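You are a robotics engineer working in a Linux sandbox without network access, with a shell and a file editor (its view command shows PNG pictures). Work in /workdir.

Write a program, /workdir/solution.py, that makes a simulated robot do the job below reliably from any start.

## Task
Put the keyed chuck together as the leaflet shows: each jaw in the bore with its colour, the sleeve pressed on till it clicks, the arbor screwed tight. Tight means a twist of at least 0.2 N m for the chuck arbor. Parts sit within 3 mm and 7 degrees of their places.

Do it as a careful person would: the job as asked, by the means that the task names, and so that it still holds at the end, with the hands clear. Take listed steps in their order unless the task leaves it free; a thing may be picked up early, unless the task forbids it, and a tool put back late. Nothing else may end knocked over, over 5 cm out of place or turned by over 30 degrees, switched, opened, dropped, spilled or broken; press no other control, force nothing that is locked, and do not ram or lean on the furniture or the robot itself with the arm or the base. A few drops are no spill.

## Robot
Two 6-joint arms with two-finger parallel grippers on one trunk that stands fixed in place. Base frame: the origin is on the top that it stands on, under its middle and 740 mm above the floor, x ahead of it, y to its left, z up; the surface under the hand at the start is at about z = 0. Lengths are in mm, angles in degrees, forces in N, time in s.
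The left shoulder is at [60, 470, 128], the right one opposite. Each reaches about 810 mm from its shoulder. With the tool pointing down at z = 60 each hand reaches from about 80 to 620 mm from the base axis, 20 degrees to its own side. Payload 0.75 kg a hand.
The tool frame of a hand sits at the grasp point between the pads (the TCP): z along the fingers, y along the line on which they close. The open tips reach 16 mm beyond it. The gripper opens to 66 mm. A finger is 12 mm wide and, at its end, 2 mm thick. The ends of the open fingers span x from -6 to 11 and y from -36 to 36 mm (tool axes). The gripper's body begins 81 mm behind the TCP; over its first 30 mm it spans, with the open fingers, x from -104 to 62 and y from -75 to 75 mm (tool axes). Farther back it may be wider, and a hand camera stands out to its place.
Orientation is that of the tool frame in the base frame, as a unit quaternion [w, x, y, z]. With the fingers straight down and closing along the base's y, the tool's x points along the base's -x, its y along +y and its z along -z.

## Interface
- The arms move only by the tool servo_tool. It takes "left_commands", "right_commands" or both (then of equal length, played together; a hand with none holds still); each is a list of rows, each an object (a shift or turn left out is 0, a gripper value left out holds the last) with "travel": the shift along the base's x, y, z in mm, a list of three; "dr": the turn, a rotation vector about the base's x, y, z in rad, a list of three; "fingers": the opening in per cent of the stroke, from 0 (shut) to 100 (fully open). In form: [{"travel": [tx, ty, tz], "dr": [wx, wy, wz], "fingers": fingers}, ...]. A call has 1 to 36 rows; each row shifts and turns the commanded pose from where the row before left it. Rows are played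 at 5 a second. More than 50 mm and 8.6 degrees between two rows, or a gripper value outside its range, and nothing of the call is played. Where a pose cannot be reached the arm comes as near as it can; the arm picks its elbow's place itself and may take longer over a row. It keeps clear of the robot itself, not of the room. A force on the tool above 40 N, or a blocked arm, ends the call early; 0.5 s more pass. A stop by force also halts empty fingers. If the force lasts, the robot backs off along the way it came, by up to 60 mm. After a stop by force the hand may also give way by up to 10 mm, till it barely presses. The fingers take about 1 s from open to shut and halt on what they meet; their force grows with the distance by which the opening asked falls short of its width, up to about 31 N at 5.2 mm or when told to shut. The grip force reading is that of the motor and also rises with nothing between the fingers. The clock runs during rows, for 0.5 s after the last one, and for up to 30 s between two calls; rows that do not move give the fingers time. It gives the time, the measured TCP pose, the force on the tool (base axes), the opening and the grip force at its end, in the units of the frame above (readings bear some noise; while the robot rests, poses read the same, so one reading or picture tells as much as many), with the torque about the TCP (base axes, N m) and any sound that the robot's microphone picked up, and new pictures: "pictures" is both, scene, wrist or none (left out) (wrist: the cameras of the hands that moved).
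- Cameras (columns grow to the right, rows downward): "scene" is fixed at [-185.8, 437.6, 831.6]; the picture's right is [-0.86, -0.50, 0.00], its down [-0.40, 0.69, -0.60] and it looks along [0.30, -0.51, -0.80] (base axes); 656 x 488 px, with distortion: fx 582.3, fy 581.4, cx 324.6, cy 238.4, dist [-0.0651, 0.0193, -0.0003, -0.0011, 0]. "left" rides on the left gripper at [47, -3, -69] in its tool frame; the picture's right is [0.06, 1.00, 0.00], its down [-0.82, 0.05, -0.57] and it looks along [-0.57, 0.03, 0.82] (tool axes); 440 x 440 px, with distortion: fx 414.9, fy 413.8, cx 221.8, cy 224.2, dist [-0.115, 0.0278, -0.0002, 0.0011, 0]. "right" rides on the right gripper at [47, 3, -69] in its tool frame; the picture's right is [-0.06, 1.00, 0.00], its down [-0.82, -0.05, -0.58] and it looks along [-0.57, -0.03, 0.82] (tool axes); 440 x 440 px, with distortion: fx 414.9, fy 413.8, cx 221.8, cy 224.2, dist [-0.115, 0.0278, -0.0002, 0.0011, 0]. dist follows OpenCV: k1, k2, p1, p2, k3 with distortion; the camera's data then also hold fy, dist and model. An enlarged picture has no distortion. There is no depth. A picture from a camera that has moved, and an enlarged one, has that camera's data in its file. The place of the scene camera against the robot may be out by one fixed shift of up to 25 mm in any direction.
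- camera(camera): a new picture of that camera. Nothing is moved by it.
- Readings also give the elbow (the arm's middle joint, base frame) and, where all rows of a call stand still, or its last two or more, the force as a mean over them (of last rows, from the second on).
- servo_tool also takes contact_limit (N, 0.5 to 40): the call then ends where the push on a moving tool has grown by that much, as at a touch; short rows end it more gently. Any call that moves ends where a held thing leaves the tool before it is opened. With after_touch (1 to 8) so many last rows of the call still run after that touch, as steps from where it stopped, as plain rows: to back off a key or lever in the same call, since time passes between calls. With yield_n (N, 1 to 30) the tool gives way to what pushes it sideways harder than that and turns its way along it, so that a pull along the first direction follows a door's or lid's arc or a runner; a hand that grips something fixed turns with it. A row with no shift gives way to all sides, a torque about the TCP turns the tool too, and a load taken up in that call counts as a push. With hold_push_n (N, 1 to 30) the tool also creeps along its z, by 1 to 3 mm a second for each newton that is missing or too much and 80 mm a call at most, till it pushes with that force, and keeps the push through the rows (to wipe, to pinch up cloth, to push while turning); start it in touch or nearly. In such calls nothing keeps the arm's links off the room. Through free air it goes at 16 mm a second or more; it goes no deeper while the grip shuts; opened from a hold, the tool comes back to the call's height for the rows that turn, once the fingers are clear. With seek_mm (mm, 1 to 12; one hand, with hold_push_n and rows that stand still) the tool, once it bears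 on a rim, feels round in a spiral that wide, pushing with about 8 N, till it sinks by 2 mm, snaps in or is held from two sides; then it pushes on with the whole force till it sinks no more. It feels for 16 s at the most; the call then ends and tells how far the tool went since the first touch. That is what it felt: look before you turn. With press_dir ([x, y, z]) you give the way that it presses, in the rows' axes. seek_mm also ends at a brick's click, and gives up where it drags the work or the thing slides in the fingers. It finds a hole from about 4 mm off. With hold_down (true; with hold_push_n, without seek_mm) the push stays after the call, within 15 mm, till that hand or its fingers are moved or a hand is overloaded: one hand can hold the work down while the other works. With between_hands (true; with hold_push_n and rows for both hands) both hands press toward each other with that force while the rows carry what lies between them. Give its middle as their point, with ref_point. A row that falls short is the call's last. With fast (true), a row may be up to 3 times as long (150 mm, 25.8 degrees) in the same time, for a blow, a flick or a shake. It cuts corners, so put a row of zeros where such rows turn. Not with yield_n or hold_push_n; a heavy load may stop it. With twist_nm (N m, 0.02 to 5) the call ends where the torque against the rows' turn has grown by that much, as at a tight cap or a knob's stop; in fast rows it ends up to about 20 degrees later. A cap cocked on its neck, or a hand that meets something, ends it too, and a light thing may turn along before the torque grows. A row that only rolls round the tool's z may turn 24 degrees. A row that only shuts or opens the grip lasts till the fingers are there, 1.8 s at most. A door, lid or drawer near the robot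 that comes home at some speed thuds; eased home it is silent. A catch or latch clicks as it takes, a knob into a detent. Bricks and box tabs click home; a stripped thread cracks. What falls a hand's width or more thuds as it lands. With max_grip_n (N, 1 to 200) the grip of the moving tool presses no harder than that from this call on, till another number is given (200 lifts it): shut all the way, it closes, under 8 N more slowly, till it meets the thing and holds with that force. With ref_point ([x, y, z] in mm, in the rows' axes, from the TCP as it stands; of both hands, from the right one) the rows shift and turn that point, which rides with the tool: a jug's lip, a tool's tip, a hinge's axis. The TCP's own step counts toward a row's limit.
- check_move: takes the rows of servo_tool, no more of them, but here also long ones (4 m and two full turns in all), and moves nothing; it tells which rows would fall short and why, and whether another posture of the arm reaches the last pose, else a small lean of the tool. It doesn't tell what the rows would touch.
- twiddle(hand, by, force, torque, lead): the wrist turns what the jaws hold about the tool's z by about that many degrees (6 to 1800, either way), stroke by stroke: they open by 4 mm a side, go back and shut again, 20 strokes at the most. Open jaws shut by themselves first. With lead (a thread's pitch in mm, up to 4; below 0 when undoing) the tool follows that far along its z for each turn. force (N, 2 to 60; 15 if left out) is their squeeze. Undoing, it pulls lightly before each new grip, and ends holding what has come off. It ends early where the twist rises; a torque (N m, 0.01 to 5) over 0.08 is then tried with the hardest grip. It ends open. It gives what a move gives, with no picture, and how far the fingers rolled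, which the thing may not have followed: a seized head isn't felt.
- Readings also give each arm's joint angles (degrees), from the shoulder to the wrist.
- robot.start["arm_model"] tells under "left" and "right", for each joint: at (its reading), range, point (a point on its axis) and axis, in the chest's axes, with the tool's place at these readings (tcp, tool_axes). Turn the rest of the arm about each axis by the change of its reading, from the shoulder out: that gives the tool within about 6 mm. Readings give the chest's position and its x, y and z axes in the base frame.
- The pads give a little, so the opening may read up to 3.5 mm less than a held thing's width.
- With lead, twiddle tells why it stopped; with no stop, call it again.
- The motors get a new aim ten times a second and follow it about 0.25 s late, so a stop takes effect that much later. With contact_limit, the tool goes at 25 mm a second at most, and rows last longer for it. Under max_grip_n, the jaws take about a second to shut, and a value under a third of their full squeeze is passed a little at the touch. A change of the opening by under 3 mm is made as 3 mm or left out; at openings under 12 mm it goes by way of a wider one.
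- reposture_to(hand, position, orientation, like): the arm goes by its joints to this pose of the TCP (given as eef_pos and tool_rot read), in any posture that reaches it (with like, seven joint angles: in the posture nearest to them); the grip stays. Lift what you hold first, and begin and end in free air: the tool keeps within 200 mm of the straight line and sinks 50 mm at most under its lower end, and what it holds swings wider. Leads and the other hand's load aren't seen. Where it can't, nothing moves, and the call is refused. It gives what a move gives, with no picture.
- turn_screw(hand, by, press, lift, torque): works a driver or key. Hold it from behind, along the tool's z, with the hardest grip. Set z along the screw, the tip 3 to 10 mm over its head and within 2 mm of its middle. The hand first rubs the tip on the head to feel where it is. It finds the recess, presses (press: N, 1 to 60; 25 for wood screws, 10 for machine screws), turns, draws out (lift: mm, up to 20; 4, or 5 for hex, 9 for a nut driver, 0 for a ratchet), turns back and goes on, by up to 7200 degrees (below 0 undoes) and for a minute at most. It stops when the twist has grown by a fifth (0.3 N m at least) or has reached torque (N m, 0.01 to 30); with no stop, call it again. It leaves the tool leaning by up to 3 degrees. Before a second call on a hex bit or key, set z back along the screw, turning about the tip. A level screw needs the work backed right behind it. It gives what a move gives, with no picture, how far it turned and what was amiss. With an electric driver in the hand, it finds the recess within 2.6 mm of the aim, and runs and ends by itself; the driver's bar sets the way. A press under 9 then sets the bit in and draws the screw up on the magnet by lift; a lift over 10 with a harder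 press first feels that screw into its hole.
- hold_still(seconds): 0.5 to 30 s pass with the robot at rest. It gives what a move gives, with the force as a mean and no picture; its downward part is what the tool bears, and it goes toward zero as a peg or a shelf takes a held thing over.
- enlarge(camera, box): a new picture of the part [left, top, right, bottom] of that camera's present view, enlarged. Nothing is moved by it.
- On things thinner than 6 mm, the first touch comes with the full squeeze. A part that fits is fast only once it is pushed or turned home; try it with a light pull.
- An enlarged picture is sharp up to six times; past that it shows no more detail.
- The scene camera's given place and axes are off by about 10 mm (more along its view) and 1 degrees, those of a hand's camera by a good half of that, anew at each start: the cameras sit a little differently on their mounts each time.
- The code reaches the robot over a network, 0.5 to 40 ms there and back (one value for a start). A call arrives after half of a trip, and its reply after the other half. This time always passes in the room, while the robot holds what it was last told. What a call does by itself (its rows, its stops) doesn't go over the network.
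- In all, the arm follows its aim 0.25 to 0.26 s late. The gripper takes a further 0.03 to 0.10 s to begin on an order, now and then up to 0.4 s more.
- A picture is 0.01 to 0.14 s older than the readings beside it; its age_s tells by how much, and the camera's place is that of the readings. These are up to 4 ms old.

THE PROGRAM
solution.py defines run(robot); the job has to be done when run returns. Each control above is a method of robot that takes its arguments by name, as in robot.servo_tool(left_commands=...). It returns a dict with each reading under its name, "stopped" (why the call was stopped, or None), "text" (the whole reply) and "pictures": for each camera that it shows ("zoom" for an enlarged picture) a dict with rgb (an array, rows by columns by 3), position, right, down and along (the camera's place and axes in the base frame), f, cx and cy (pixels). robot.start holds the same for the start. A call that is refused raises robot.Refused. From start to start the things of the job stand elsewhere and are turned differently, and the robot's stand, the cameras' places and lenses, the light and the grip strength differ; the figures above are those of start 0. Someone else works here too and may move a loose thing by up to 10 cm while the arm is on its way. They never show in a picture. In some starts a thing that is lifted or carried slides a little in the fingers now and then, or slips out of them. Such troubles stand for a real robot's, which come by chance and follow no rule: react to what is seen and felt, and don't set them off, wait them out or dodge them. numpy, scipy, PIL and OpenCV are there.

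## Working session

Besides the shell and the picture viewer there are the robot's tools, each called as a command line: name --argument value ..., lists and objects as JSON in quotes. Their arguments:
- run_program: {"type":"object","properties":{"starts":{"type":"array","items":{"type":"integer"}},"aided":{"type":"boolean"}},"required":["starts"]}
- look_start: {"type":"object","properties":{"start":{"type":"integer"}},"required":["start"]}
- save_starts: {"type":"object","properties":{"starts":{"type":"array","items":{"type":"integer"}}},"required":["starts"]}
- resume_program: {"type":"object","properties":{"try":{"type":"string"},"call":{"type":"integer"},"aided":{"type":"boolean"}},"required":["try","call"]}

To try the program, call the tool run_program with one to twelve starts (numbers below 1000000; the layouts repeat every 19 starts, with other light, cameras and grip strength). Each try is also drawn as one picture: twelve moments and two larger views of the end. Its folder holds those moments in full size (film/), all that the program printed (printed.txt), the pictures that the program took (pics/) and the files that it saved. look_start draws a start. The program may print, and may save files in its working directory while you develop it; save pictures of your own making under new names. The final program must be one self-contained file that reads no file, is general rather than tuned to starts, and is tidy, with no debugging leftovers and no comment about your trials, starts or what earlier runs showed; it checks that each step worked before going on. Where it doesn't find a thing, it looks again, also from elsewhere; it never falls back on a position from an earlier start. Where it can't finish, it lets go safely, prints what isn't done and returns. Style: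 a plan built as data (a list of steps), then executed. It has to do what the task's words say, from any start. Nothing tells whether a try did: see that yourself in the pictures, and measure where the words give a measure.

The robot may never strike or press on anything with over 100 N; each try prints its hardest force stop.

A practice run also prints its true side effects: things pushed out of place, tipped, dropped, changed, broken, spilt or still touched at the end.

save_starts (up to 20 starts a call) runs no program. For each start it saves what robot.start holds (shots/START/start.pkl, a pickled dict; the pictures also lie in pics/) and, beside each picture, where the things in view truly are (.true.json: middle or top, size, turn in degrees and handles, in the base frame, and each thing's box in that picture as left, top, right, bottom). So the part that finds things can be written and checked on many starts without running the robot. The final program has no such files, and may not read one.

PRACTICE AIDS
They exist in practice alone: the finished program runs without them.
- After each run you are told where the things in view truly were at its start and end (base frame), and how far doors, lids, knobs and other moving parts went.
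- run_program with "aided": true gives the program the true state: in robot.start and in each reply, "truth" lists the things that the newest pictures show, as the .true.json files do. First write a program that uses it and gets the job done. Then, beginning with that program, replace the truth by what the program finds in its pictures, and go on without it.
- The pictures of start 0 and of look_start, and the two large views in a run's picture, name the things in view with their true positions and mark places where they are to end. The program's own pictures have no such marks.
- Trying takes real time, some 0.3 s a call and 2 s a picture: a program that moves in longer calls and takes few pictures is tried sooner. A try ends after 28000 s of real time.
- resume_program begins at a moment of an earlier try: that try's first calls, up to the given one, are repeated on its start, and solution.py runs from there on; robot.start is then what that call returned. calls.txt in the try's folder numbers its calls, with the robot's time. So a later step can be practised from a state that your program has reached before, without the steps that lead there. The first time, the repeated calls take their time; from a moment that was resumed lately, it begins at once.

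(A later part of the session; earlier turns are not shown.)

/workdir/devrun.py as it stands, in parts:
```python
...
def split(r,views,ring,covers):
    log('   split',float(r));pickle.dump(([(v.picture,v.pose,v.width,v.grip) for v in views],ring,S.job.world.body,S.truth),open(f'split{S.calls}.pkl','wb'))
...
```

```bash
cd /workdir && sed -n 1,549p src/g_world.py | head -330
```

```text
# ---------------------------------------------------------------- the parts, their grasps and their ways into the chuck

Grasp = collections.namedtuple('Grasp', 'pose site width opening cost final')


def grasps_at(sites, width, depths, final=True, extra=0, best=8, aside=2.5, step=7.5, play=13):
    """Grasps about sites whose y is the line of closing, at all pitches, with the site at several spots on the pads.

    At a pitch of 35, the camera looks down the site's z. Only a `final` grasp will do for fitting the part.
    """
    return [Grasp(site @ turn(Y, pitch) @ DOWN @ shift(-x, 0, -depth), site[:3, 3], width, min(width + play, STROKE),
                  extra + final * min(abs(pitch - best) / 30, 2) ** 2 + abs(x) / 4 + (depth - depths[0]) / 2, final)
            for site in sites for pitch in np.arange(180, -180, -step) for depth in depths
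            for x in sorted({0, -aside, aside})]


def jaw_grasps():
    """By the cap for fitting; else anywhere across the jaw, or by its two ends."""
    grasps = grasps_at([shift(0, 0, 48)], 9, (10, 13.5)) + grasps_at([shift(0, 0, 46)], 9, (14.5,), extra=5, aside=3.5)
    slants = [angle(grasp.pose[:3, :3] @ (-.51, 0, .86), -Z) for grasp in grasps]
    grasps = [grasp._replace(cost=grasp.cost + 3 * ramp(slant, 22, 4) + 2 * (slant > 48))
              for grasp, slant in zip(grasps, slants)]
    askew = [shift(0, 0, z) @ turn(X, skew) for z in (14, 30, 46) for skew in (-20, 0, 20)]
    ends = [shift(0, 0, 27) @ turn(X, flip) for flip in (-90, 90)]
    return (grasps + grasps_at(askew, 10, (14,), False, 4, aside=3.5, step=15)
            + grasps_at(ends, 54, (13.5,), False, 7, aside=3, step=360))


def overhang(grip):
    """How far the fingers stand out beyond the end faces of a nut half, for a grip given in the half's frame."""
    pads = np.vstack([finger_corners(48, depth, side)[::2] for depth in (0, 5, 10) for side in (1, -1)])
    return -apply(grip, pads)[:, 0].min()


def half_grasps():
    """Across the diameter for fitting; else by the flat faces or by the wall."""
    def wall(roll):
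        return [turn(Z, at) @ shift(22.7, 0, 6.5) @ turn(Y, 7 + roll) @ turn(Z, flip) for at in range(-75, 76, 15)
                for flip in (-90, 90)]

    across = [shift(3, 0, 6) @ turn(Z, flip) for flip in (0, 180)]
    askew = [shift(1.2, 0, 6) @ turn(Z, flip + skew) for flip in (0, 180) for skew in (-6, 6)]
    faces = [turn(Z, at) @ shift(22.7, 0, 5) @ turn(X, flip) for at in (-76, 76) for flip in (-90, 90)]
    final = grasps_at(across, 49, (12, 13.5), aside=2) + grasps_at(askew, 49, (12.5,), extra=3)
    return ([grasp._replace(cost=grasp.cost + 3 * ramp(overhang(grasp.pose), 3.5, 9)) for grasp in final]
            + grasps_at(faces, 10, (12, 14), False, 3)
            + grasps_at(wall(0), 3.8, (13,), False, 1.5, step=10)
            + grasps_at(wall(-15) + wall(15), 4.2, (13,), False, 5, step=12)
            + grasps_at(wall(-20) + wall(0) + wall(20), 4.2, (13.5,), False, 8, aside=0, step=12, play=8))


def arbor_grasps():
    """Across the head for fitting; else by the shank or by the faces of the head."""
    faces = [shift(9.5, 0, 22) @ turn(Y, 90) @ turn(Z, flip) for flip in (-90, 90)]
    shank = grasps_at([shift(0, 0, 42), shift(0, 0, 48)], 12, (11, 13.5), False, 2, aside=0, step=12)
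    shank = [grasp for grasp in shank if ARBOR.distance(apply(grasp.pose, hand_points(20)[0])).min() > 3]
    return (grasps_at([shift(0, 0, 22)], 26, (8, 11, 13.5), best=35) + shank
            + grasps_at(faces, 16, (13.5,), False, 3, step=180))


def ring_grasps():
    """Across the diameter for fitting; else by the wall."""
    wall = [shift(11.3, 0, 2.5) @ turn(Z, flip) for flip in (-90, 90)]
    return (grasps_at([shift(0, 0, 2.5)], 32, (13.5, 15), best=15)
            + grasps_at(wall, 9.5, (14.5, 16), False, 3, aside=0, play=6))


class Part:
    """A loose part. `seats` are its places in the body's frame; `way` gives its offsets from a seat, far to near.

    It is aimed to within `play`, pushed in with `push`, and may stop `short` of the way's end.
    """

    def __init__(self, name, kind, shape, grasps, seats, way, play, push, short=2, force=200, side='left'):
        self.name, self.kind, self.shape, self.grasps, self.seats, self.way = name, kind, shape, grasps, seats, way
        self.play, self.push, self.short, self.force, self.side = play, push, short, force, side
        self.pose, self.seat, self.on_body, self.fast = None, None, None, False
        self.leads, self.last_y = [], 245 * SIDES[side]
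        self.spins = np.array([turn(Z, spin) for spin in (range(0, 360, 10) if shape.round else [0])])

    def middle(self):
        return apply(self.pose, self.shape.middle)

    def astray(self):
        """How far the part is from its seat, in mm and degrees."""
        off = inv(self.seat) @ self.on_body
        degrees = angle(off[:3, 2], Z) if self.shape.round else gap(off, np.eye(4))[1]
        return norm(apply(off, self.shape.middle) - self.shape.middle), degrees


def nut_seats(yaw):
    return [shift(0, 0, COLLAR) @ turn(Z, yaw + side) for side in (0, 180)]


def make_parts():
    parts = []
    for colour, azimuth in BORES.items():
        seat = turn(Z, azimuth) @ shift(BORE_RADIUS, 0, COLLAR) @ turn(Y, BORE_LEAN) @ shift(0, 0, -33)
        parts.append(Part(colour + ' jaw', 'jaw', jaw_shape(colour), jaw_grasps(), [seat],
                          [shift(6, 0, 49), shift(.6, 0, 37), shift(0, 0, 16)], 1, 5, short=4))
    for name in ('first nut half', 'second nut half'):
        parts.append(Part(name, 'half', HALF, half_grasps(), nut_seats(0),
                          [shift(17, 0, 25), shift(14, 0, 2.5), shift(.6, 0, 1.5)], .9, 5, force=12))
    sleeve_grasps = grasps_at([shift(0, 0, 26)], 55, (9,), best=22)
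    parts.append(Part('sleeve', 'sleeve', SLEEVE, sleeve_grasps, [shift(0, 0, FLANGE + .5)],
                      [shift(0, 0, 49), shift(0, 0, 18.5), shift(0, 0, 5)], .7, 12, short=3, side='right'))
    parts.append(Part('back ring', 'ring', RING, ring_grasps(), [shift(0, 0, SHOULDER)],
                      [shift(0, 0, 16), shift(0, 0, 6.5), shift(0, 0, 1.5)], .5, 8, side='right'))
    parts.append(Part('arbor', 'arbor', ARBOR, arbor_grasps(), [shift(0, 0, SPIGOT - 13.7)],
                      [shift(0, 0, 28), shift(0, 0, 16.5), shift(0, 0, 7.5)], .5, 6, side='right'))
    return parts


# How far from its seat a part may be when it has just been put on, in mm and degrees; later steps bring it home.
LEEWAY = {'jaw': (2.5, 7), 'half': (9, 20), 'sleeve': (11, 6), 'ring': (1.8, 5), 'arbor': (10, 7)}

# How a part that has been let go may lie off its seat.
STRAYS = {
    'jaw': [shift(0, 0, z) for z in range(0, 31, 3)],
    'half': [shift(x, y, 0) @ turn(Z, yaw) for x, y, yaw in lattice((-1, 2, 5, 8), (-3, 0, 3), (-12, 0, 12))],
    'sleeve': [shift(0, 0, z) for z in range(0, 21, 4)],
    'ring': [shift(0, 0, z) for z in (0, 2.5, 5)],
    'arbor': [shift(0, 0, z) for z in range(0, 16, 3)],
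}


def column(profile):
    top = max(z for _, z in profile)
    return Shape([], [], [Lathe([(0, 0), *profile, (0, top)])], (0, 0, top / 2), np.hypot(profile[0][0], top / 2))


ZONE = 113
COMPASS = np.array([apply(turn(Z, azimuth), X) for azimuth in range(0, 360, 15)])


def base_zones(radius):
    return [(column([(radius, 0), (radius, 82), (60, 100)]), shift(60, 470 * side, 0)) for side in SIDES.values()]


class World:
    """What is known to stand on the table, and the zones round the arms' bases that the hands are kept out of."""

    def __init__(self):
        self.parts, self.body = make_parts(), None
        post = column([(44, 0), (52, 14), (52, 42), (48, 52), (36, 54), (36, 120), (12, 330)])
        base = column([(104, 0), (104, 18), (66, 18), (66, 170)])
        self.fixed = {'post': (post, np.eye(4)), 'left base': (base, shift(60, 470, 0)),
                      'right base': (base, shift(60, -470, 0))}
        self.zones = base_zones(ZONE)

    def part(self, name):
        return next(part for part in self.parts if part.name == name)

    def halves(self):
        return [part for part in self.parts if part.kind == 'half']

    def move_body(self, pose):
        self.body = pose
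        for part in self.parts:
            if part.on_body is not None:
                part.pose = pose @ part.on_body

    def fitted(self, body):
        return [(part.shape, body @ part.on_body) for part in self.parts if part.on_body is not None]

    def things(self, *skip):
        body = [(BODY, self.body)] if self.body is not None and BODY not in skip else []
        fixed = [thing for thing in self.fixed.values() if thing[0] not in skip]
        return [*fixed, *body, *((p.shape, p.pose) for p in self.parts if p.pose is not None and p not in skip)]

    def holders(self, part):
        """The poses in which a part stands in the holes, or on the peg, of the boards."""
        spots = {'jaw': [('left board', (x, 45, 9)) for x in (-55, 0, 55)], 'ring': [('right board', (48, -40, 17))],
                 'arbor': [('right board', (10, 45, 11))]}
        return [self.fixed[board][1] @ shift(spot) for board, spot in spots.get(part.kind, ())]

    def free_spot(self, part, y):
        """A flat place about this y, on the table or on a board, with as much room round it as can be had."""
        spots = lattice(np.arange(130, 291, 10), np.arange(max(y - 180, -380), min(y + 180, 380) + 1, 10), (0, 9))
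        ground = rings((1, 3), (14, 3), (26, 3), (36, 3), pitch=9)
        air = rings((20, 26), (40, 26), (60, 26), (100, 190), pitch=14)
        flat = np.abs(self.clearance(spots[:, None] + ground, part) - 3).max(1) < 1
        room = self.clearance(spots[:, None] + air, part).min(1)
        return spots[(100 * flat + np.minimum(room, 17) - norm(spots - (205, y, 0), axis=1) / 15).argmax()]

    def clearance(self, points, *skip, far=25, zones=()):
        """Each point's distance from the table and from the things on it, up to `far`."""
        flat = points.reshape(-1, 3)
        clear = np.minimum(flat[:, 2], far)
        for shape, pose in (*self.things(*skip), *zones):
            offset = flat - apply(pose, shape.middle)
            near = np.flatnonzero(np.einsum('ij,ij->i', offset, offset) < (shape.reach + far) ** 2)
            if len(near):
                clear[near] = np.minimum(clear[near], shape.distance(apply(inv(pose), flat[near])))
        return clear.reshape(points.shape[:-1])

    def room(self, poses, points, *skip, zones=()):
        """The least clearance of the points when carried to each of a stack of poses."""
        carried = (points @ np.swapaxes(some[:, :3, :3], 1, 2) + some[:, None, :3, 3]
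                   for some in np.array_split(poses, 1 + len(poses) // 400) if len(some))
        least = [self.clearance(stack, *skip, zones=zones).min(1) for stack in carried]
        return np.concatenate([np.zeros(0), *least])

    def hand_room(self, poses, width, *skip):
        """Clearance of a hand at each pose; its bulk is kept farther off than its fingers."""
        fingers, bulk = (self.room(poses, points, *skip, zones=self.zones) for points in hand_points(round(width)))
        return np.minimum(fingers, bulk - 3)

    def load_room(self, hand, poses, width):
        """Clearance of a hand, together with what it holds, at each pose."""
        room = self.hand_room(poses, width)
        return room if hand.held is None else np.minimum(room, self.room(poses @ hand.hold, hand.held.shape.points))

    def grounded(self, part, pose):
        """The pose, laid flat if it nearly is, and raised or lowered onto what bears the part."""
        for held in self.holders(part):
            if gap(pose, held)[0] < 4 and angle(pose[:3, 2], Z) < 8:
                return frame(align(pose[:3, 2], Z)[:3, :3] @ pose[:3, :3], (*pose[:2, 3], held[2, 3]))
        up = Z * np.sign(pose[2, 2])
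        if angle(pose[:3, 2], up) < 6:
            middle = apply(pose, part.shape.middle)
            pose = shift(middle) @ align(pose[:3, 2], up) @ shift(-middle) @ pose
        rises = np.arange(-5, 5.1, .25)
        free = self.room(np.array([shift(0, 0, rise) @ pose for rise in rises]), part.shape.points, part) > -.2
        return shift(0, 0, rises[free.argmax()]) @ pose if free.any() and not free[0] else pose

    def merit(self, part, match):
        """The quality of a match, less if little shows of it, or if it floats, sinks in or would topple as it lies."""
        points = apply(match.pose, part.shape.points)
        clear = self.clearance(points, part)
        if part.kind in ('jaw', 'arbor') and match.pose[2, 2] > .7:
            clear = np.where(part.shape.points[:, 2] < 24, np.maximum(clear, 0), clear)
        feet = points[clear < clear.min() + 2.5] - apply(match.pose, part.shape.middle)
        lever = (feet @ COMPASS.T).min(0).max()
        shown = ramp(match.count, 20, 110) * (ramp(match.paint, .3, .6) if part.kind == 'jaw' else 1)
        return quality(match) * shown * (1 - .5 * ramp(abs(clear.min()), 2.5, 8)) * (1 - .3 * ramp(lever, 2, 8))

    def identify(self, part, views):
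        """The likeliest match in close views for a part that lies about where it is thought to, or None."""
        middle, covers, merit = part.middle(), self.things(part), functools.partial(self.merit, part)
        chart = Chart(views, (middle[0] - 55, middle[0] + 55, middle[1] - 55, middle[1] + 55), 1)
        near = norm(chart.grid - middle[:2], axis=2) < 22
        floors = FLOORS[:2 + (norm((middle - self.body[:3, 3])[:2]) < 90)]
        matches = find_part(chart, part.shape, [[part.pose]], covers, merit, 1, 1, near)
        for spread in (LOOSE, LYING):
            if part.kind == 'half' and spread is LOOSE or max(map(merit, matches), default=0) < .6:
                ways = ways_to_lie(part.shape, rests(part.kind, floors), 12)
                matches += find_part(chart, part.shape, ways, covers, merit, 2, 10, near, spread)
        if not matches:
            return None
        best = max(matches, key=merit)
        if part.kind in ('half', 'sleeve'):
            flipped = best.pose @ turn(X, 180, part.shape.middle)
            best = max(best, fit(views, part.shape, flipped, LOOSE, covers, (4, 3, 2, 2)), key=merit)
        guesses = [(best.pose @ turn(Z, yaw), LOOSE) for yaw in range(-24, 25, 8) if part.kind == 'half']
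        guesses += [(shift(3 * way) @ best.pose, LYING) for way in COMPASS[::4] if merit(best) < .6]
        rivals = [fit(views, part.shape, guess, spread, covers, (4, 3, 2, 2)) for guess, spread in guesses]
        return max([best, *rivals], key=merit)


# ---------------------------------------------------------------- planning

NEVER = 1e6
SIDE_Y = 260


def pose_costs(world, hand, poses, widths, *skip, need=.8):
    """What it costs to have the hand at each pose with its fingers at each of the widths.

    `need` is the least room that will do, in mm for the hand and in degrees for the joints.
    """
    q = hand.joints(poses)
    margin = hand.margin(q)
    cost = np.where((margin > max(need, -1.4)) & (poses[:, 2, 2] < -.3),
                    6 * ramp(margin, 5, -5) + hand.misgivings(q), NEVER)
    for width in widths:
        live = np.flatnonzero(cost < NEVER)
        room = world.hand_room(poses[live], width, *skip)
        cost[live] += np.where(room > need, 16 * ramp(room, 4, -4) ** 2 + ramp(room, 12, 0), NEVER)
    return cost / len(widths)


def upright_frame(part, pose):
    """The same pose of a round part, spun so that its own y lies level."""
    if not part.shape.round or abs(pose[2, 2]) > .9999:
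        return pose
    return pose @ turn(Z, heading(pose[2, :2]))


def reach_costs(world, hand, part, pose, grasps, need=.4):
    """For each grasp, the cost of taking or leaving the part lying in this pose, and the best pose of the grip."""
    spun = upright_frame(part, pose) @ part.spins
    grips = (spun[None] @ np.array([grasp.pose for grasp in grasps])[:, None]).reshape(-1, 4, 4)
    spans = np.repeat([(grasp.opening, grasp.width) for grasp in grasps], len(spun), 0)
    cost = np.full(len(grips), NEVER)
    for span in set(map(tuple, spans[:1] if part.kind == 'jaw' and pose[2, 2] > .9 else spans)):
        live = np.flatnonzero((spans == span).all(1) & (np.abs(grips[:, 2, 1]) < .75) & (grips[:, 2, 2] < -.5))
        cost[live] = pose_costs(world, hand, grips[live], span, part, need=need)
        live = live[cost[live] < NEVER / 9]
        cost[live] += pose_costs(world, hand, grips[live] @ shift(0, 0, -30), span[:1], part, need=need) / 2
    live = np.flatnonzero(cost < NEVER / 9)
    sight = np.linspace(apply(pose, part.shape.middle), (grips[live] @ shift(0, 0, -30) @ hand.eye)[:, :3, 3], 12)[2:8]
    cost[live] += 8 * (world.clearance(sight, part).min(0) < 0)
    cost[live] += 12 * ramp(world.room(grips[live], hand_points(0)[1], part), 8, 1)
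    cost = (cost + 3 * (1 + grips[:, 2, 2]) + 4 * grips[:, 2, 1] ** 2).reshape(len(grasps), -1)
    return cost.min(1), grips.reshape(len(grasps), -1, 4, 4)[np.arange(len(grasps)), cost.argmin(1)]


def safe_opening(world, part, grasp, grip):
    """The opening with which to come round a part: narrower where the fingers' backs would pass close by something."""
    room = functools.partial(world.hand_room, np.array([grip, grip @ shift(0, 0, -8)]))
    enough = min(room(grasp.width, part).min(), 1) - .3
    openings = np.linspace(grasp.opening, min(grasp.width + 7, grasp.opening), 4)
    return next((opening for opening in openings if room(opening + 5, part).min() > enough), openings[-1])


def free_seats(world, part):
    taken = [other.seat for other in world.parts if other.seat is not None and other is not part
             and other.kind == part.kind]
    return [seat for seat in part.seats if not any(np.allclose(other, seat) for other in taken)]


def seat_costs(world, hand, part, grasps, need=.3):
    """For each grasp, the cost of bringing the part into the chuck, with the best seat and spin."""
    options = [(seat, spin) for seat in free_seats(world, part) for spin in part.spins]
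    holds = np.array([grasp.pose for grasp in grasps])[:, None]
    cost = np.repeat([0 if grasp.final else NEVER for grasp in grasps], len(options)).astype(float)
    width = next((grasp.width for grasp in grasps if grasp.final), 0)
```

```bash
cd /workdir && cat mont.py; for s in 166 150; do echo == $s; ls runs/074_start$s/pics/*.png | sed 's/.*\///' | awk -F_ '$1>150 && $1<320' | tr '\n' ' '; echo; done; cat runs/074_start150/pics/005_left.json; sed -n 150,260p runs/074_start166/calls.txt | awk '{printf "%s:%s%s ", $1,$2,substr($4,1,2)}'
```

```text
import sys,glob
from PIL import Image
out,cols=sys.argv[1],int(sys.argv[2]); fs=sys.argv[3:]
ims=[Image.open(f).convert('RGB') for f in fs]
w=max(i.width for i in ims);h=max(i.height for i in ims)
W=Image.new('RGB',(w*cols,h*((len(ims)+cols-1)//cols)))
for i,m in enumerate(ims): W.paste(m,((i%cols)*w,(i//cols)*h))
W.save(out)
== 166
152_left.png 156_left.png 159_left.png 164_left.png 170_left.png 172_left.png 174_left.png 177_left.png 180_left.png 187_left.png 190_left.png 192_left.png 195_left.png 200_left.png 205_left.png 208_left.png 210_left.png 212_left.png 218_left.png 228_left.png 235_left.png 237_left.png 239_left.png 241_left.png 243_left.png 245_left.png 247_left.png 249_left.png 251_left.png 254_left.png 256_left.png 258_left.png 261_left.png 264_left.png 270_left.png 275_left.png 278_left.png 288_left.png 290_left.png 293_left.png 300_left.png 302_left.png 306_left.png 309_left.png 313_left.png 319_left.png 
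== 150
160_left.png 163_left.png 166_left.png 168_left.png 173_left.png 179_left.png 181_left.png 183_left.png 186_left.png 189_left.png 194_left.png 197_left.png 200_left.png 203_left.png 211_left.png 216_left.png 218_left.png 221_left.png 223_left.png 227_left.png 235_left.png 237_left.png 239_left.png 241_left.png 244_left.png 246_left.png 248_left.png 250_left.png 252_left.png 254_left.png 256_left.png 258_left.png 262_left.png 264_left.png 269_left.png 274_left.png 278_left.png 289_left.png 291_left.png 295_left.png 300_left.png 302_left.png 304_left.png 306_left.png 312_left.png 317_left.png 319_left.png 
{"position": [110.4, 317.0, 348.3], "right": [-0.0531, 0.9978, 0.0404], "down": [0.9986, 0.053, 0.0039], "along": [0.0018, 0.0405, -0.9991], "f": 414.9, "cx": 221.8, "cy": 224.2, "fy": 413.8, "dist": [-0.115, 0.0278, -0.0002, 0.0011, 0], "model": "radial", "age_s": 0.046}150:336.9se 151:336.9ca 152:339.1se 153:341.1se 154:342.4se 155:343.3se 156:345.4se 157:345.4ca 158:354.5se 159:355.3se 160:355.3ca 161:358.0se 162:358.0ca 163:361.1se 164:361.1ca 165:364.2se 166:365.9se 167:367.7se 168:368.4se 169:368.4ca 170:370.9se 171:373.1se 172:376.7se 173:378.1se 174:378.1ca 175:383.4se 176:383.4ca 177:390.0se 178:390.0ca 179:394.1se 180:394.1ca 181:416.0se 182:416.0ch 183:417.2se 184:420.4se 185:420.4ca 186:422.6se 187:424.5se 188:425.9se 189:427.2se 190:428.5se 191:429.9se 192:431.2se 193:433.0se 194:435.4se 195:435.4ca 196:439.1se 197:439.8se 198:440.7se 199:441.5se 200:444.9se 201:444.9ca 202:447.0se 203:447.1ca 204:449.2se 205:449.2ca 206:451.4se 207:451.4ca 208:453.5se 209:453.6ca 210:455.7se 211:455.7ca 212:457.9se 213:457.9ca 214:460.0se 215:460.1ca 216:462.2se 217:462.2ca 218:464.4se 219:464.4ca 220:466.5se 221:466.5ca 222:468.7se 223:468.7ca 224:483.0se 225:484.4se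 226:484.4ca 227:488.1se 228:488.1ca 229:511.4se 230:511.4ch 231:512.2se 232:515.3se 233:515.3ca 234:517.5se 235:519.5se 236:521.5se 237:523.9se 238:523.9ca 239:533.3se 240:534.6se 241:534.6ca 242:537.3se 243:539.7se 244:542.0se 245:542.7se 246:543.6se 247:546.6se 248:549.6se 249:551.1se 250:551.2ca 251:554.9se 252:554.9ca 253:562.6se 254:564.7se 255:564.7ca 256:567.0se 257:568.9se 258:570.2se 259:572.0se 260:574.4se 
```

```bash
cd /workdir && sed -n 330,549p src/g_world.py
```

```text
    width = next((grasp.width for grasp in grasps if grasp.final), 0)
    twin = world.halves() if part.kind == 'half' else []
    for offset, back, extra in ((part.way[-1], 0, 4), (part.way[-1], 25, 4), (part.way[0], 0, 0)):
        places = np.array([world.body @ seat @ offset @ spin for seat, spin in options])
        poses, live = (places[None] @ holds).reshape(-1, 4, 4), np.flatnonzero(cost < NEVER / 9)
        backed = poses[live] @ shift(0, 0, -back)
        cost[live] += pose_costs(world, hand, backed, (width + extra,), part, *twin, need=need) / 2
    cost += 3 * (1 + poses[:, 2, 2]) + np.abs(hand.joints(poses)[:, 5]) / 150
    cost = cost.reshape(len(grasps), -1)
    return cost.min(1), [options[k] for k in cost.argmin(1)]


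def choose_nut_seats(world, hands):
    """Turns the split of the nut from its place as little as it takes for the hands to bring both halves."""
    half, options = copy.copy(world.halves()[0]), []
    grasps = [grasp for grasp in half.grasps if grasp.final and grasp.pose[2, 2] < -.75]
    own = [grasp.cost for grasp in grasps]
    for yaw in (0, 15, -15, 30, -30, 45, -45, 60, -60):
        if options and min(options)[0] < abs(yaw) / 6 + 3:
            break
        cost = abs(yaw) / 6
        for seat in nut_seats(yaw):
            half.seats = [seat]
            cost += min((seat_costs(world, hand, half, grasps)[0] + own).min() + 12 * (name != half.side)
                        for name, hand in hands.items())
        options.append((cost, yaw))
    for half in world.halves():
        half.seats = nut_seats(min(options)[1])


def resting_places(world, hand, part, y, slant=0, like=()):
    """Poses in which a part can be laid down about this y, the same side up as in the poses `like`.

    With a `slant` (up to 1) they are tipped toward the way the part is held, and it is left to fall flat by itself.
    """
    ups = {'jaw': [X], 'half': [Z, -X], 'sleeve': [Z, X], 'ring': [Z], 'arbor': [X]}[part.kind]
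    ups = [unit((1 - slant) * up - slant * hand.hold[2, :3]) if slant else up
           for up in ups if all(angle(up, pose[2, :3]) < 30 for pose in like)]
    spot, taken = world.free_spot(part, y), [other.pose for other in world.parts if other.pose is not None]
    holes = [hole for hole in world.holders(part) if part.kind == 'jaw'
             and all(gap(hole, other)[0] > 15 for other in taken)]
    poses = sum(ways_to_lie(part.shape, [(up, 0) for up in ups], 30), [])
    return holes + [shift(spot - apply(pose, part.shape.middle) * (1, 1, 0)) @ pose for pose in poses]


def laying_grip(world, hand, wished):
    """The pose of the grip that lays its part down as wished, or else right side up, or else as flat as it can."""
    choices = [(rest[1, 3], slant, [rest]) for rest in wished for slant in (0, .2)]
    choices += [(SIDE_Y * hand.side, slant, [np.eye(4)]) for slant in (0, .2)]
    choices += [(SIDE_Y * hand.side, slant) for slant in (0, .25, .5, .75, 1)]
    for places in itertools.chain([wished], (resting_places(world, hand, hand.held, *choice) for choice in choices)):
        options = [reach_costs(world, hand, hand.held, rest, [hand.grasp._replace(pose=inv(hand.hold))], -1.4)
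                   for rest in places]
        cost, grip = min(((cost[0], grips[0]) for cost, grips in options), key=lambda option: option[0],
                         default=(NEVER, None))
        if cost < NEVER / 9:
            return grip
    raise Trouble('the %s cannot be laid down as it is held' % hand.held.name)


Move = collections.namedtuple('Move', 'cost hand grasp grip rests')


def easiest_move(world, hands, part):
    """The easiest way to take a part, to be laid down again wherever it can go; None if there is no way."""
    for need in (0, -2.5):
        reach = {hand: reach_costs(world, hand, part, part.pose, part.grasps, need) for hand in hands}
        moves = [Move(cost + grasp.cost, hand, grasp, grip, [])
                 for hand in hands for grasp, cost, grip in zip(part.grasps, *reach[hand])]
        move = min(moves, key=lambda move: move.cost)
        if move.cost < NEVER / 9:
            return move
    return None


def best_move(world, hands, part, need=.4):
    """How to take a part next: for the chuck at once or, where that is awkward, to be laid down at `rests` first.

    What no hand can do well alone is handed over by way of a place between the arms.
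    """
    detour, grasps, moves, able = 7, part.grasps, [], []
    own = np.array([grasp.cost for grasp in grasps])
    fitting = functools.cache(lambda hand: own + seat_costs(world, hand, part, grasps)[0])
    for hand in hands:
        now, grips = reach_costs(world, hand, part, part.pose, grasps, need)
        if now.min() < NEVER / 9:
            now += 3 * (hand.side * part.middle()[1] < 0)
            k = (now + fitting(hand)).argmin()
            moves.append(Move(now[k] + fitting(hand)[k], hand, grasps[k], grips[k], None))
            able.append((hand, now + own, grips))
    for shared, (hand, now, grips) in itertools.product((False, True), able):
        if min(move.cost for move in moves) < (35 if shared else min(now) + min(fitting(hand)) + detour):
            continue
        takers = [hand] + [other for other in hands if shared and other is not hand]
        places = resting_places(world, hand, part, 0 if shared else SIDE_Y * hand.side)
        reach = np.hstack([[reach_costs(world, taker, part, place, grasps)[0] for place in places] for taker in takers])
        value = (reach + np.concatenate([fitting(taker) for taker in takers])).min(1)
        for _ in range(2):
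            onward = (reach + value[:, None]).min(0)
            value = np.minimum(value, (reach + np.tile(own, len(takers)) + onward).min(1) + detour)
        total = now + reach[:, :len(grasps)] + value[:, None] + detour
        j, k = np.unravel_index(total.argmin(), total.shape)
        moves.append(Move(total[j, k], hand, grasps[k], grips[k], [places[j]]))
    moves = [move for move in moves if move.cost < NEVER / 9]
    if moves:
        return min(moves, key=lambda move: move.cost)
    return best_move(world, hands, part, -1.2) if need > 0 else easiest_move(world, hands, part)


def allowed_move(plan, world, hands, part):
    """The move that `plan` finds, with the zones round the bases widened or narrowed till the robot agrees to it."""
    world = copy.copy(world)
    for radius in (ZONE, ZONE + 5, ZONE + 10, ZONE + 15, ZONE + 22, ZONE - 7, ZONE - 15):
        world.zones = base_zones(radius)
        move = plan(world, hands.values(), part)
        if move and move.hand.may_go(move.grip, min(move.grasp.opening + 3, STROKE)):
            return move
    raise Trouble('no hand can take the %s' % part.name)


def best_orbit(world, hands, centre, depth, widths, skip, sweeps, bias=np.zeros_like):
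    """The hand, and its grips from first to last in the frame of `centre`, for turning something about that frame's z.

    `sweeps` lists turns in degrees with what each costs; `bias` gives the cost of beginning at each azimuth.
    """
    azimuths, leans, options = np.arange(0, 360, 5), np.arange(-50, 51, 5), []

    def grip(azimuth, lean):
        return turn(Z, azimuth) @ turn(Y, lean) @ DOWN @ shift(0, 0, -depth)

    poses = centre @ np.array([grip(azimuth, lean) for lean, azimuth in lattice(leans, azimuths)])
    for name, hand in hands.items():
        cost = pose_costs(world, hand, poses, widths, *skip, need=.2) + 5 * (1 + poses[:, 2, 2])
        cost += pose_costs(world, hand, poses @ shift(0, 0, -25), widths[:1], *skip, need=.2) / 2
        cost, parked = cost.reshape(len(leans), -1), hand.side * hand.pose[1, 3] > 370
        cost[np.abs(leans) > 40] += 5
        for sweep, extra in sweeps:
            steps = np.int32(np.sign(sweep)) * np.arange(2 + int(abs(sweep) / 5 - .1))
            total = np.max([np.roll(cost, -step, 1) for step in steps], 0) + bias(azimuths) + extra + parked
            i, k = np.unravel_index(total.argmin(), total.shape)
            options.append((total[i, k], name, leans[i], azimuths[k], sweep))
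    cost, name, lean, azimuth, sweep = min(options)
    if cost >= NEVER / 9:
        raise Trouble('no hand can turn round the chuck')
    return hands[name], np.array([grip(azimuth + gone, lean)
                                  for gone in np.linspace(0, sweep, 2 + int(abs(sweep) / 7.5))])


def overhead(x, y, z, lean=35):
    """A pose of the grip; with this lean, the camera looks straight down."""
    return shift(x, y, z) @ turn(Y, lean) @ DOWN


def parking(hand):
    return overhead(210, 410 * hand.side, 260, 10)


def route(world, hand, goal, width=None):
    """Joint waypoints to a pose, backed off and lifted at both ends as far as it takes to pass clear of everything."""
    width = max(hand.width, width or 0)

    def room(corners):
        """The clearance along a path, and the degrees gone."""
        path = np.vstack([np.linspace(a, b, 2 + int(np.abs(a - b).max() / 2)) for a, b in zip(corners, corners[1:])])
        poses = np.array([hand.pose_at(q) for q in path])
        allowed = hand.margin(path) > min(-1.5, hand.margin(hand.q) - .2)
        gone = np.r_[0, np.cumsum(np.abs(np.diff(path, axis=0)).max(1))]
        return np.where(allowed, world.load_room(hand, poses, width), -NEVER), gone

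    def free(corners, berth=12):
        clear, gone = room(corners)
        first, last = (end - 1 - .3 * abs(end) for end in clear[[0, -1]])
        needed = np.minimum(berth, np.minimum(first + gone / 2, last + (gone[-1] - gone) / 2))
        return clear[-1] > -NEVER and (clear >= needed).all()

    def near(pose):
        return np.clip(hand.joints(pose), JOINT_LOW, JOINT_HIGH)

    def backed_off(pose):
        for distance, way in itertools.product((0, 20, 40, 65), (-pose[:3, 2], Z, pose[:3, 0], -pose[:3, 0])):
            corners = [hand.joints(pose), near(shift(distance * way) @ pose)]
            if room(corners)[0][-1] > 20 and free(corners):
                return hand.pose_at(corners[1])
        return pose

    if hand.margin(hand.joints(goal)) < -1.5:
        raise Trouble('a pose is out of reach')
    inner, outer = overhead(180, 180 * hand.side, 270, 20), overhead(200, 360 * hand.side, 260, 15)
    vias = [], [inner], [outer], [outer, inner], [inner, outer]
    for berth, back, via in itertools.product((12, 6), (False, True), vias):
        ends = [backed_off(pose) if back else pose for pose in (hand.pose, goal)]
        for lift in (0, 15, 30, 50, 75, 105, 140):
            floor = min(pose[2, 3] for pose in ends) + lift
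            lifted = [shift(0, 0, max(floor - pose[2, 3], lift / 3)) @ pose for pose in ends if lift]
            corners = [*map(near, ends[:back] + lifted[:1] + via + lifted[1:] + ends[1:1 + back]), hand.joints(goal)]
            if free([hand.q, *corners], berth):
                return corners
    hand.balks.append(hand.joints(goal))
    raise Trouble('no free way for the %s arm' % hand.name)


def viewpoint(world, hand, target, distance, tilt, unlike=(), skip=()):
    """A free pose of the grip that shows the target from about this tilt and not as `unlike` do; or None."""
    turns = np.array([turn(Z, azimuth) @ turn(Y, lean) @ turn(Z, roll - azimuth - 90) for lean in (0, 12, 24, 36, 48)
                      for azimuth in range(0, 360 if lean else 1, 30) for roll in range(0, 360, 30)])
    cameras = shift(target) @ turns @ DOWN @ shift(0, 0, -distance)
    poses = cameras @ inv(hand.eye)
    q = hand.joints(poses)
    cost = (np.abs(np.degrees(np.arccos(np.clip(-cameras[:, 2, 2], -1, 1))) - tilt) / 8 + np.abs(q - hand.q).max(1) / 45
            + 2 * (1 + poses[:, 2, 2]) + NEVER * (hand.margin(q) < 2) + 2 * ramp(q[:, 2], 70, 40) + hand.misgivings(q))
    for view in unlike:
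        cost += 8 * ramp(norm(cameras[:, :3, 2] - unit(target - view.pose[:3, 3]), axis=1), .6, 0)
    around = target + lattice(*[(-8, 8)] * 2, [4])
    best, options = np.argsort(cost)[:min(np.sum(cost < NEVER), 300)], []
    for k, clear in zip(best, world.hand_room(poses[best], STROKE)):
        if clear > 14 and len(options) < 50:
            hidden = sum(shape.hides(apply(inv(pose), around), apply(inv(pose), cameras[k, :3, 3])).sum()
                         for shape, pose in world.things(*skip))
            options.append((cost[k] + hidden + 2 * ramp(clear, 22, 14), k))
    return poses[min(options)[1]] if options else None
```

```bash
cd /workdir && P=runs/074_start166/pics; Q=runs/074_start150/pics; python mont.py tmp/m.png 4 $P/177_left.png $P/180_left.png $P/187_left.png $P/190_left.png $P/192_left.png $P/195_left.png $P/228_left.png $P/235_left.png; sed -n 170,250p runs/074_start150/calls.txt | awk '{printf "%s:%s%s ", $1,$2,substr($4,1,2)}'
```

```text
170:383.7se 171:385.0se 172:385.0ca 173:387.8se 174:389.6se 175:391.1se 176:393.4se 177:395.2se 178:395.9se 179:395.9ca 180:398.2se 181:400.3se 182:402.7se 183:404.0se 184:404.0ca 185:408.8se 186:408.8ca 187:417.4se 188:417.4ca 189:421.2se 190:421.3ca 191:444.5se 192:447.1se 193:447.1ca 194:449.3se 195:451.2se 196:453.0se 197:454.8se 198:455.5se 199:456.2se 200:460.2se 201:460.2ca 202:462.4se 203:462.4ca 204:464.5se 205:464.5ca 206:466.7se 207:466.7ca 208:468.8se 209:468.8ca 210:471.0se 211:471.0ca 212:473.1se 213:473.1ca 214:475.4se 215:475.5ca 216:477.6se 217:477.6ca 218:479.8se 219:479.8ca 220:481.9se 221:481.9ca 222:483.8se 223:483.8ca 224:497.8se 225:499.3se 226:499.3ca 227:504.0se 228:504.0ca 229:528.8se 230:536.6se 231:537.7se 232:537.7ca 233:540.0se 234:541.9se 235:543.9se 236:545.6se 237:545.6ca 238:555.4se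 239:558.1se 240:558.1ca 241:560.7se 242:562.0se 243:563.3se 244:565.0se 245:567.1se 246:567.9se 247:568.8se 248:570.9se 249:574.7se 250:576.6se 
```

View /workdir/tmp/m.png

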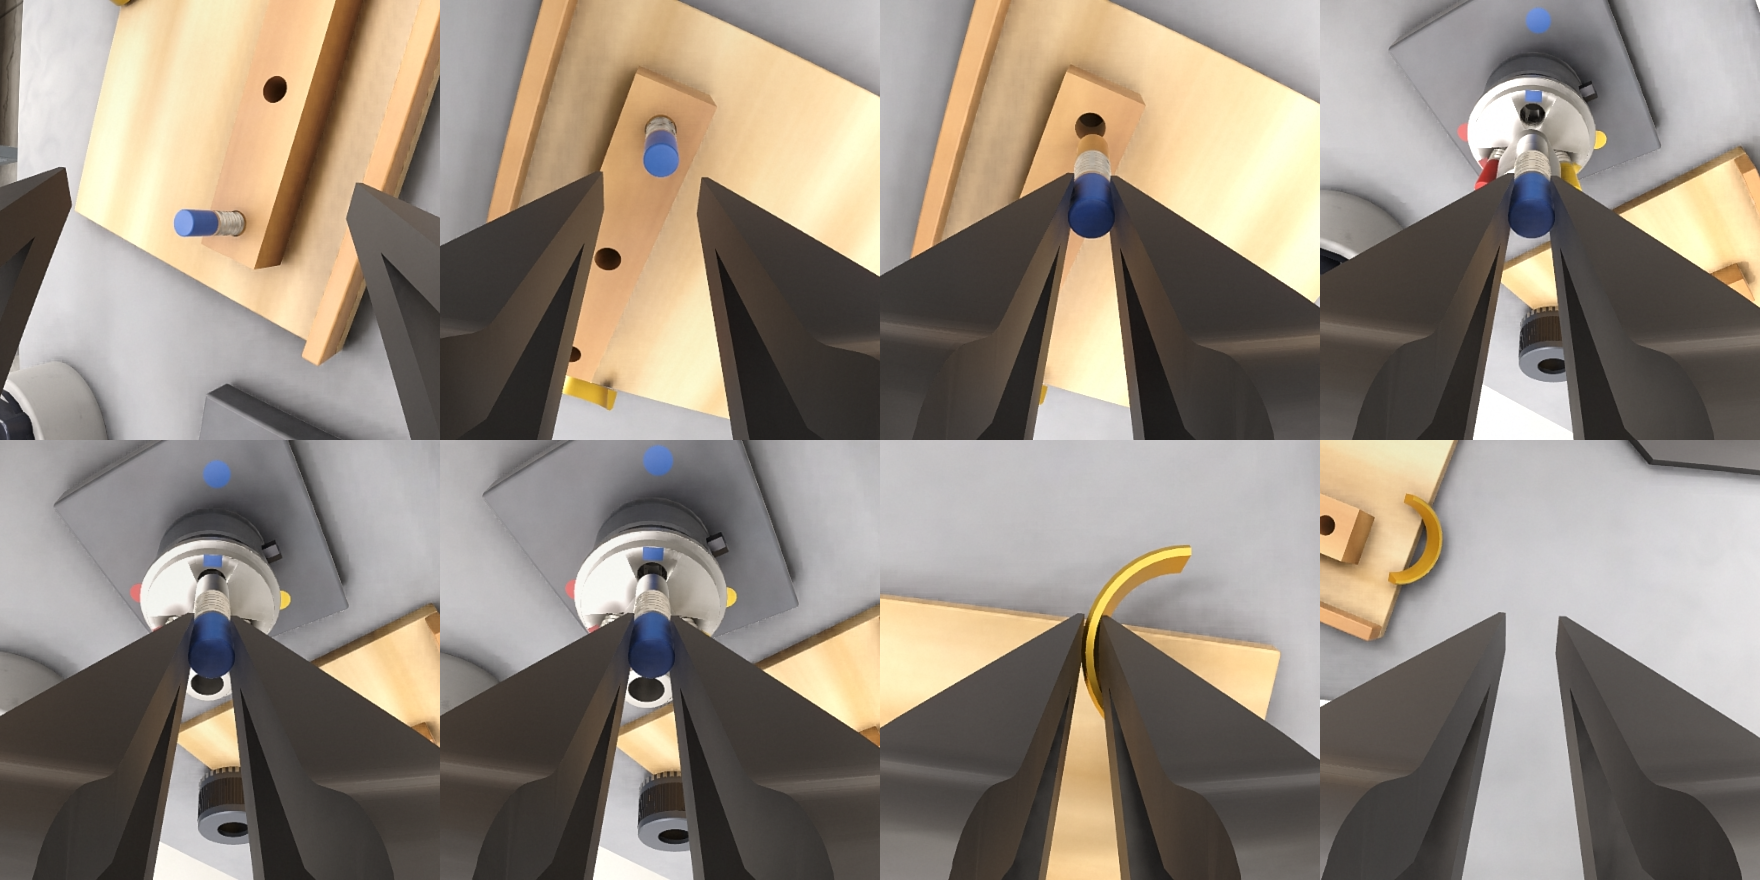

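```bash
cd /workdir && cat > slips.py <<'E'
import sys,glob,re,os
from PIL import Image,ImageDraw
ims=[]
for run in sys.argv[1:]:
    calls=[l.split() for l in open(f'runs/{run}/calls.txt')]
    pics=sorted(f for f in glob.glob(f'runs/{run}/pics/*.png') if '/000_' not in f)
    ca=[i for i,c in enumerate(calls) if c[3] in('camera','enlarge')]
    t=[float(c[1]) for c in calls]
    for i in range(70,len(calls)-3):
        # a move, then two relax calls (0.7 s each)
        if all(calls[i+k][3]=='servo_tool' for k in (0,1,2)) and t[i+1]-t[i]<.95 and t[i+2]-t[i+1]<.95 and t[i]-t[i-1]>1:
            n=sum(c<i for c in ca)
            after=[calls[k][3][0] for k in range(i,min(i+30,len(calls)))]
            if ''.join(after).count('sc')>=9:
                print(run,calls[i][0],t[i],pics[n-1],len(pics),len(ca))
                for k in (n-2,n-1):
                    m=Image.open(pics[k]).convert('RGB');ImageDraw.Draw(m).text((5,5),f'{run} call {calls[i][0]} {os.path.basename(pics[k])}',fill=(255,0,0));ims.append(m)
W=Image.new('RGB',(440*4,440*((len(ims)+3)//4)))
for i,m in enumerate(ims): W.paste(m,(i%4*440,i//4*440))
W.save('tmp/m.png')
E
python slips.py 074_start161 074_start163 074_start166 074_start150 072_start137
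```

```text
074_start161 277 623.5 runs/074_start161/pics/315_left.png 246 246
074_start161 379 919.0 runs/074_start161/pics/424_left.png 246 246
074_start163 207 456.1 runs/074_start163/pics/239_left.png 179 179
074_start163 266 619.4 runs/074_start163/pics/302_left.png 179 179
074_start163 405 924.1 runs/074_start163/pics/447_left.png 179 179
074_start166 196 439.1 runs/074_start166/pics/228_left.png 155 155
074_start150 197 454.8 runs/074_start150/pics/227_left.png 166 166
072_start137 316 726.6 runs/072_start137/pics/355_left.png 206 206
```

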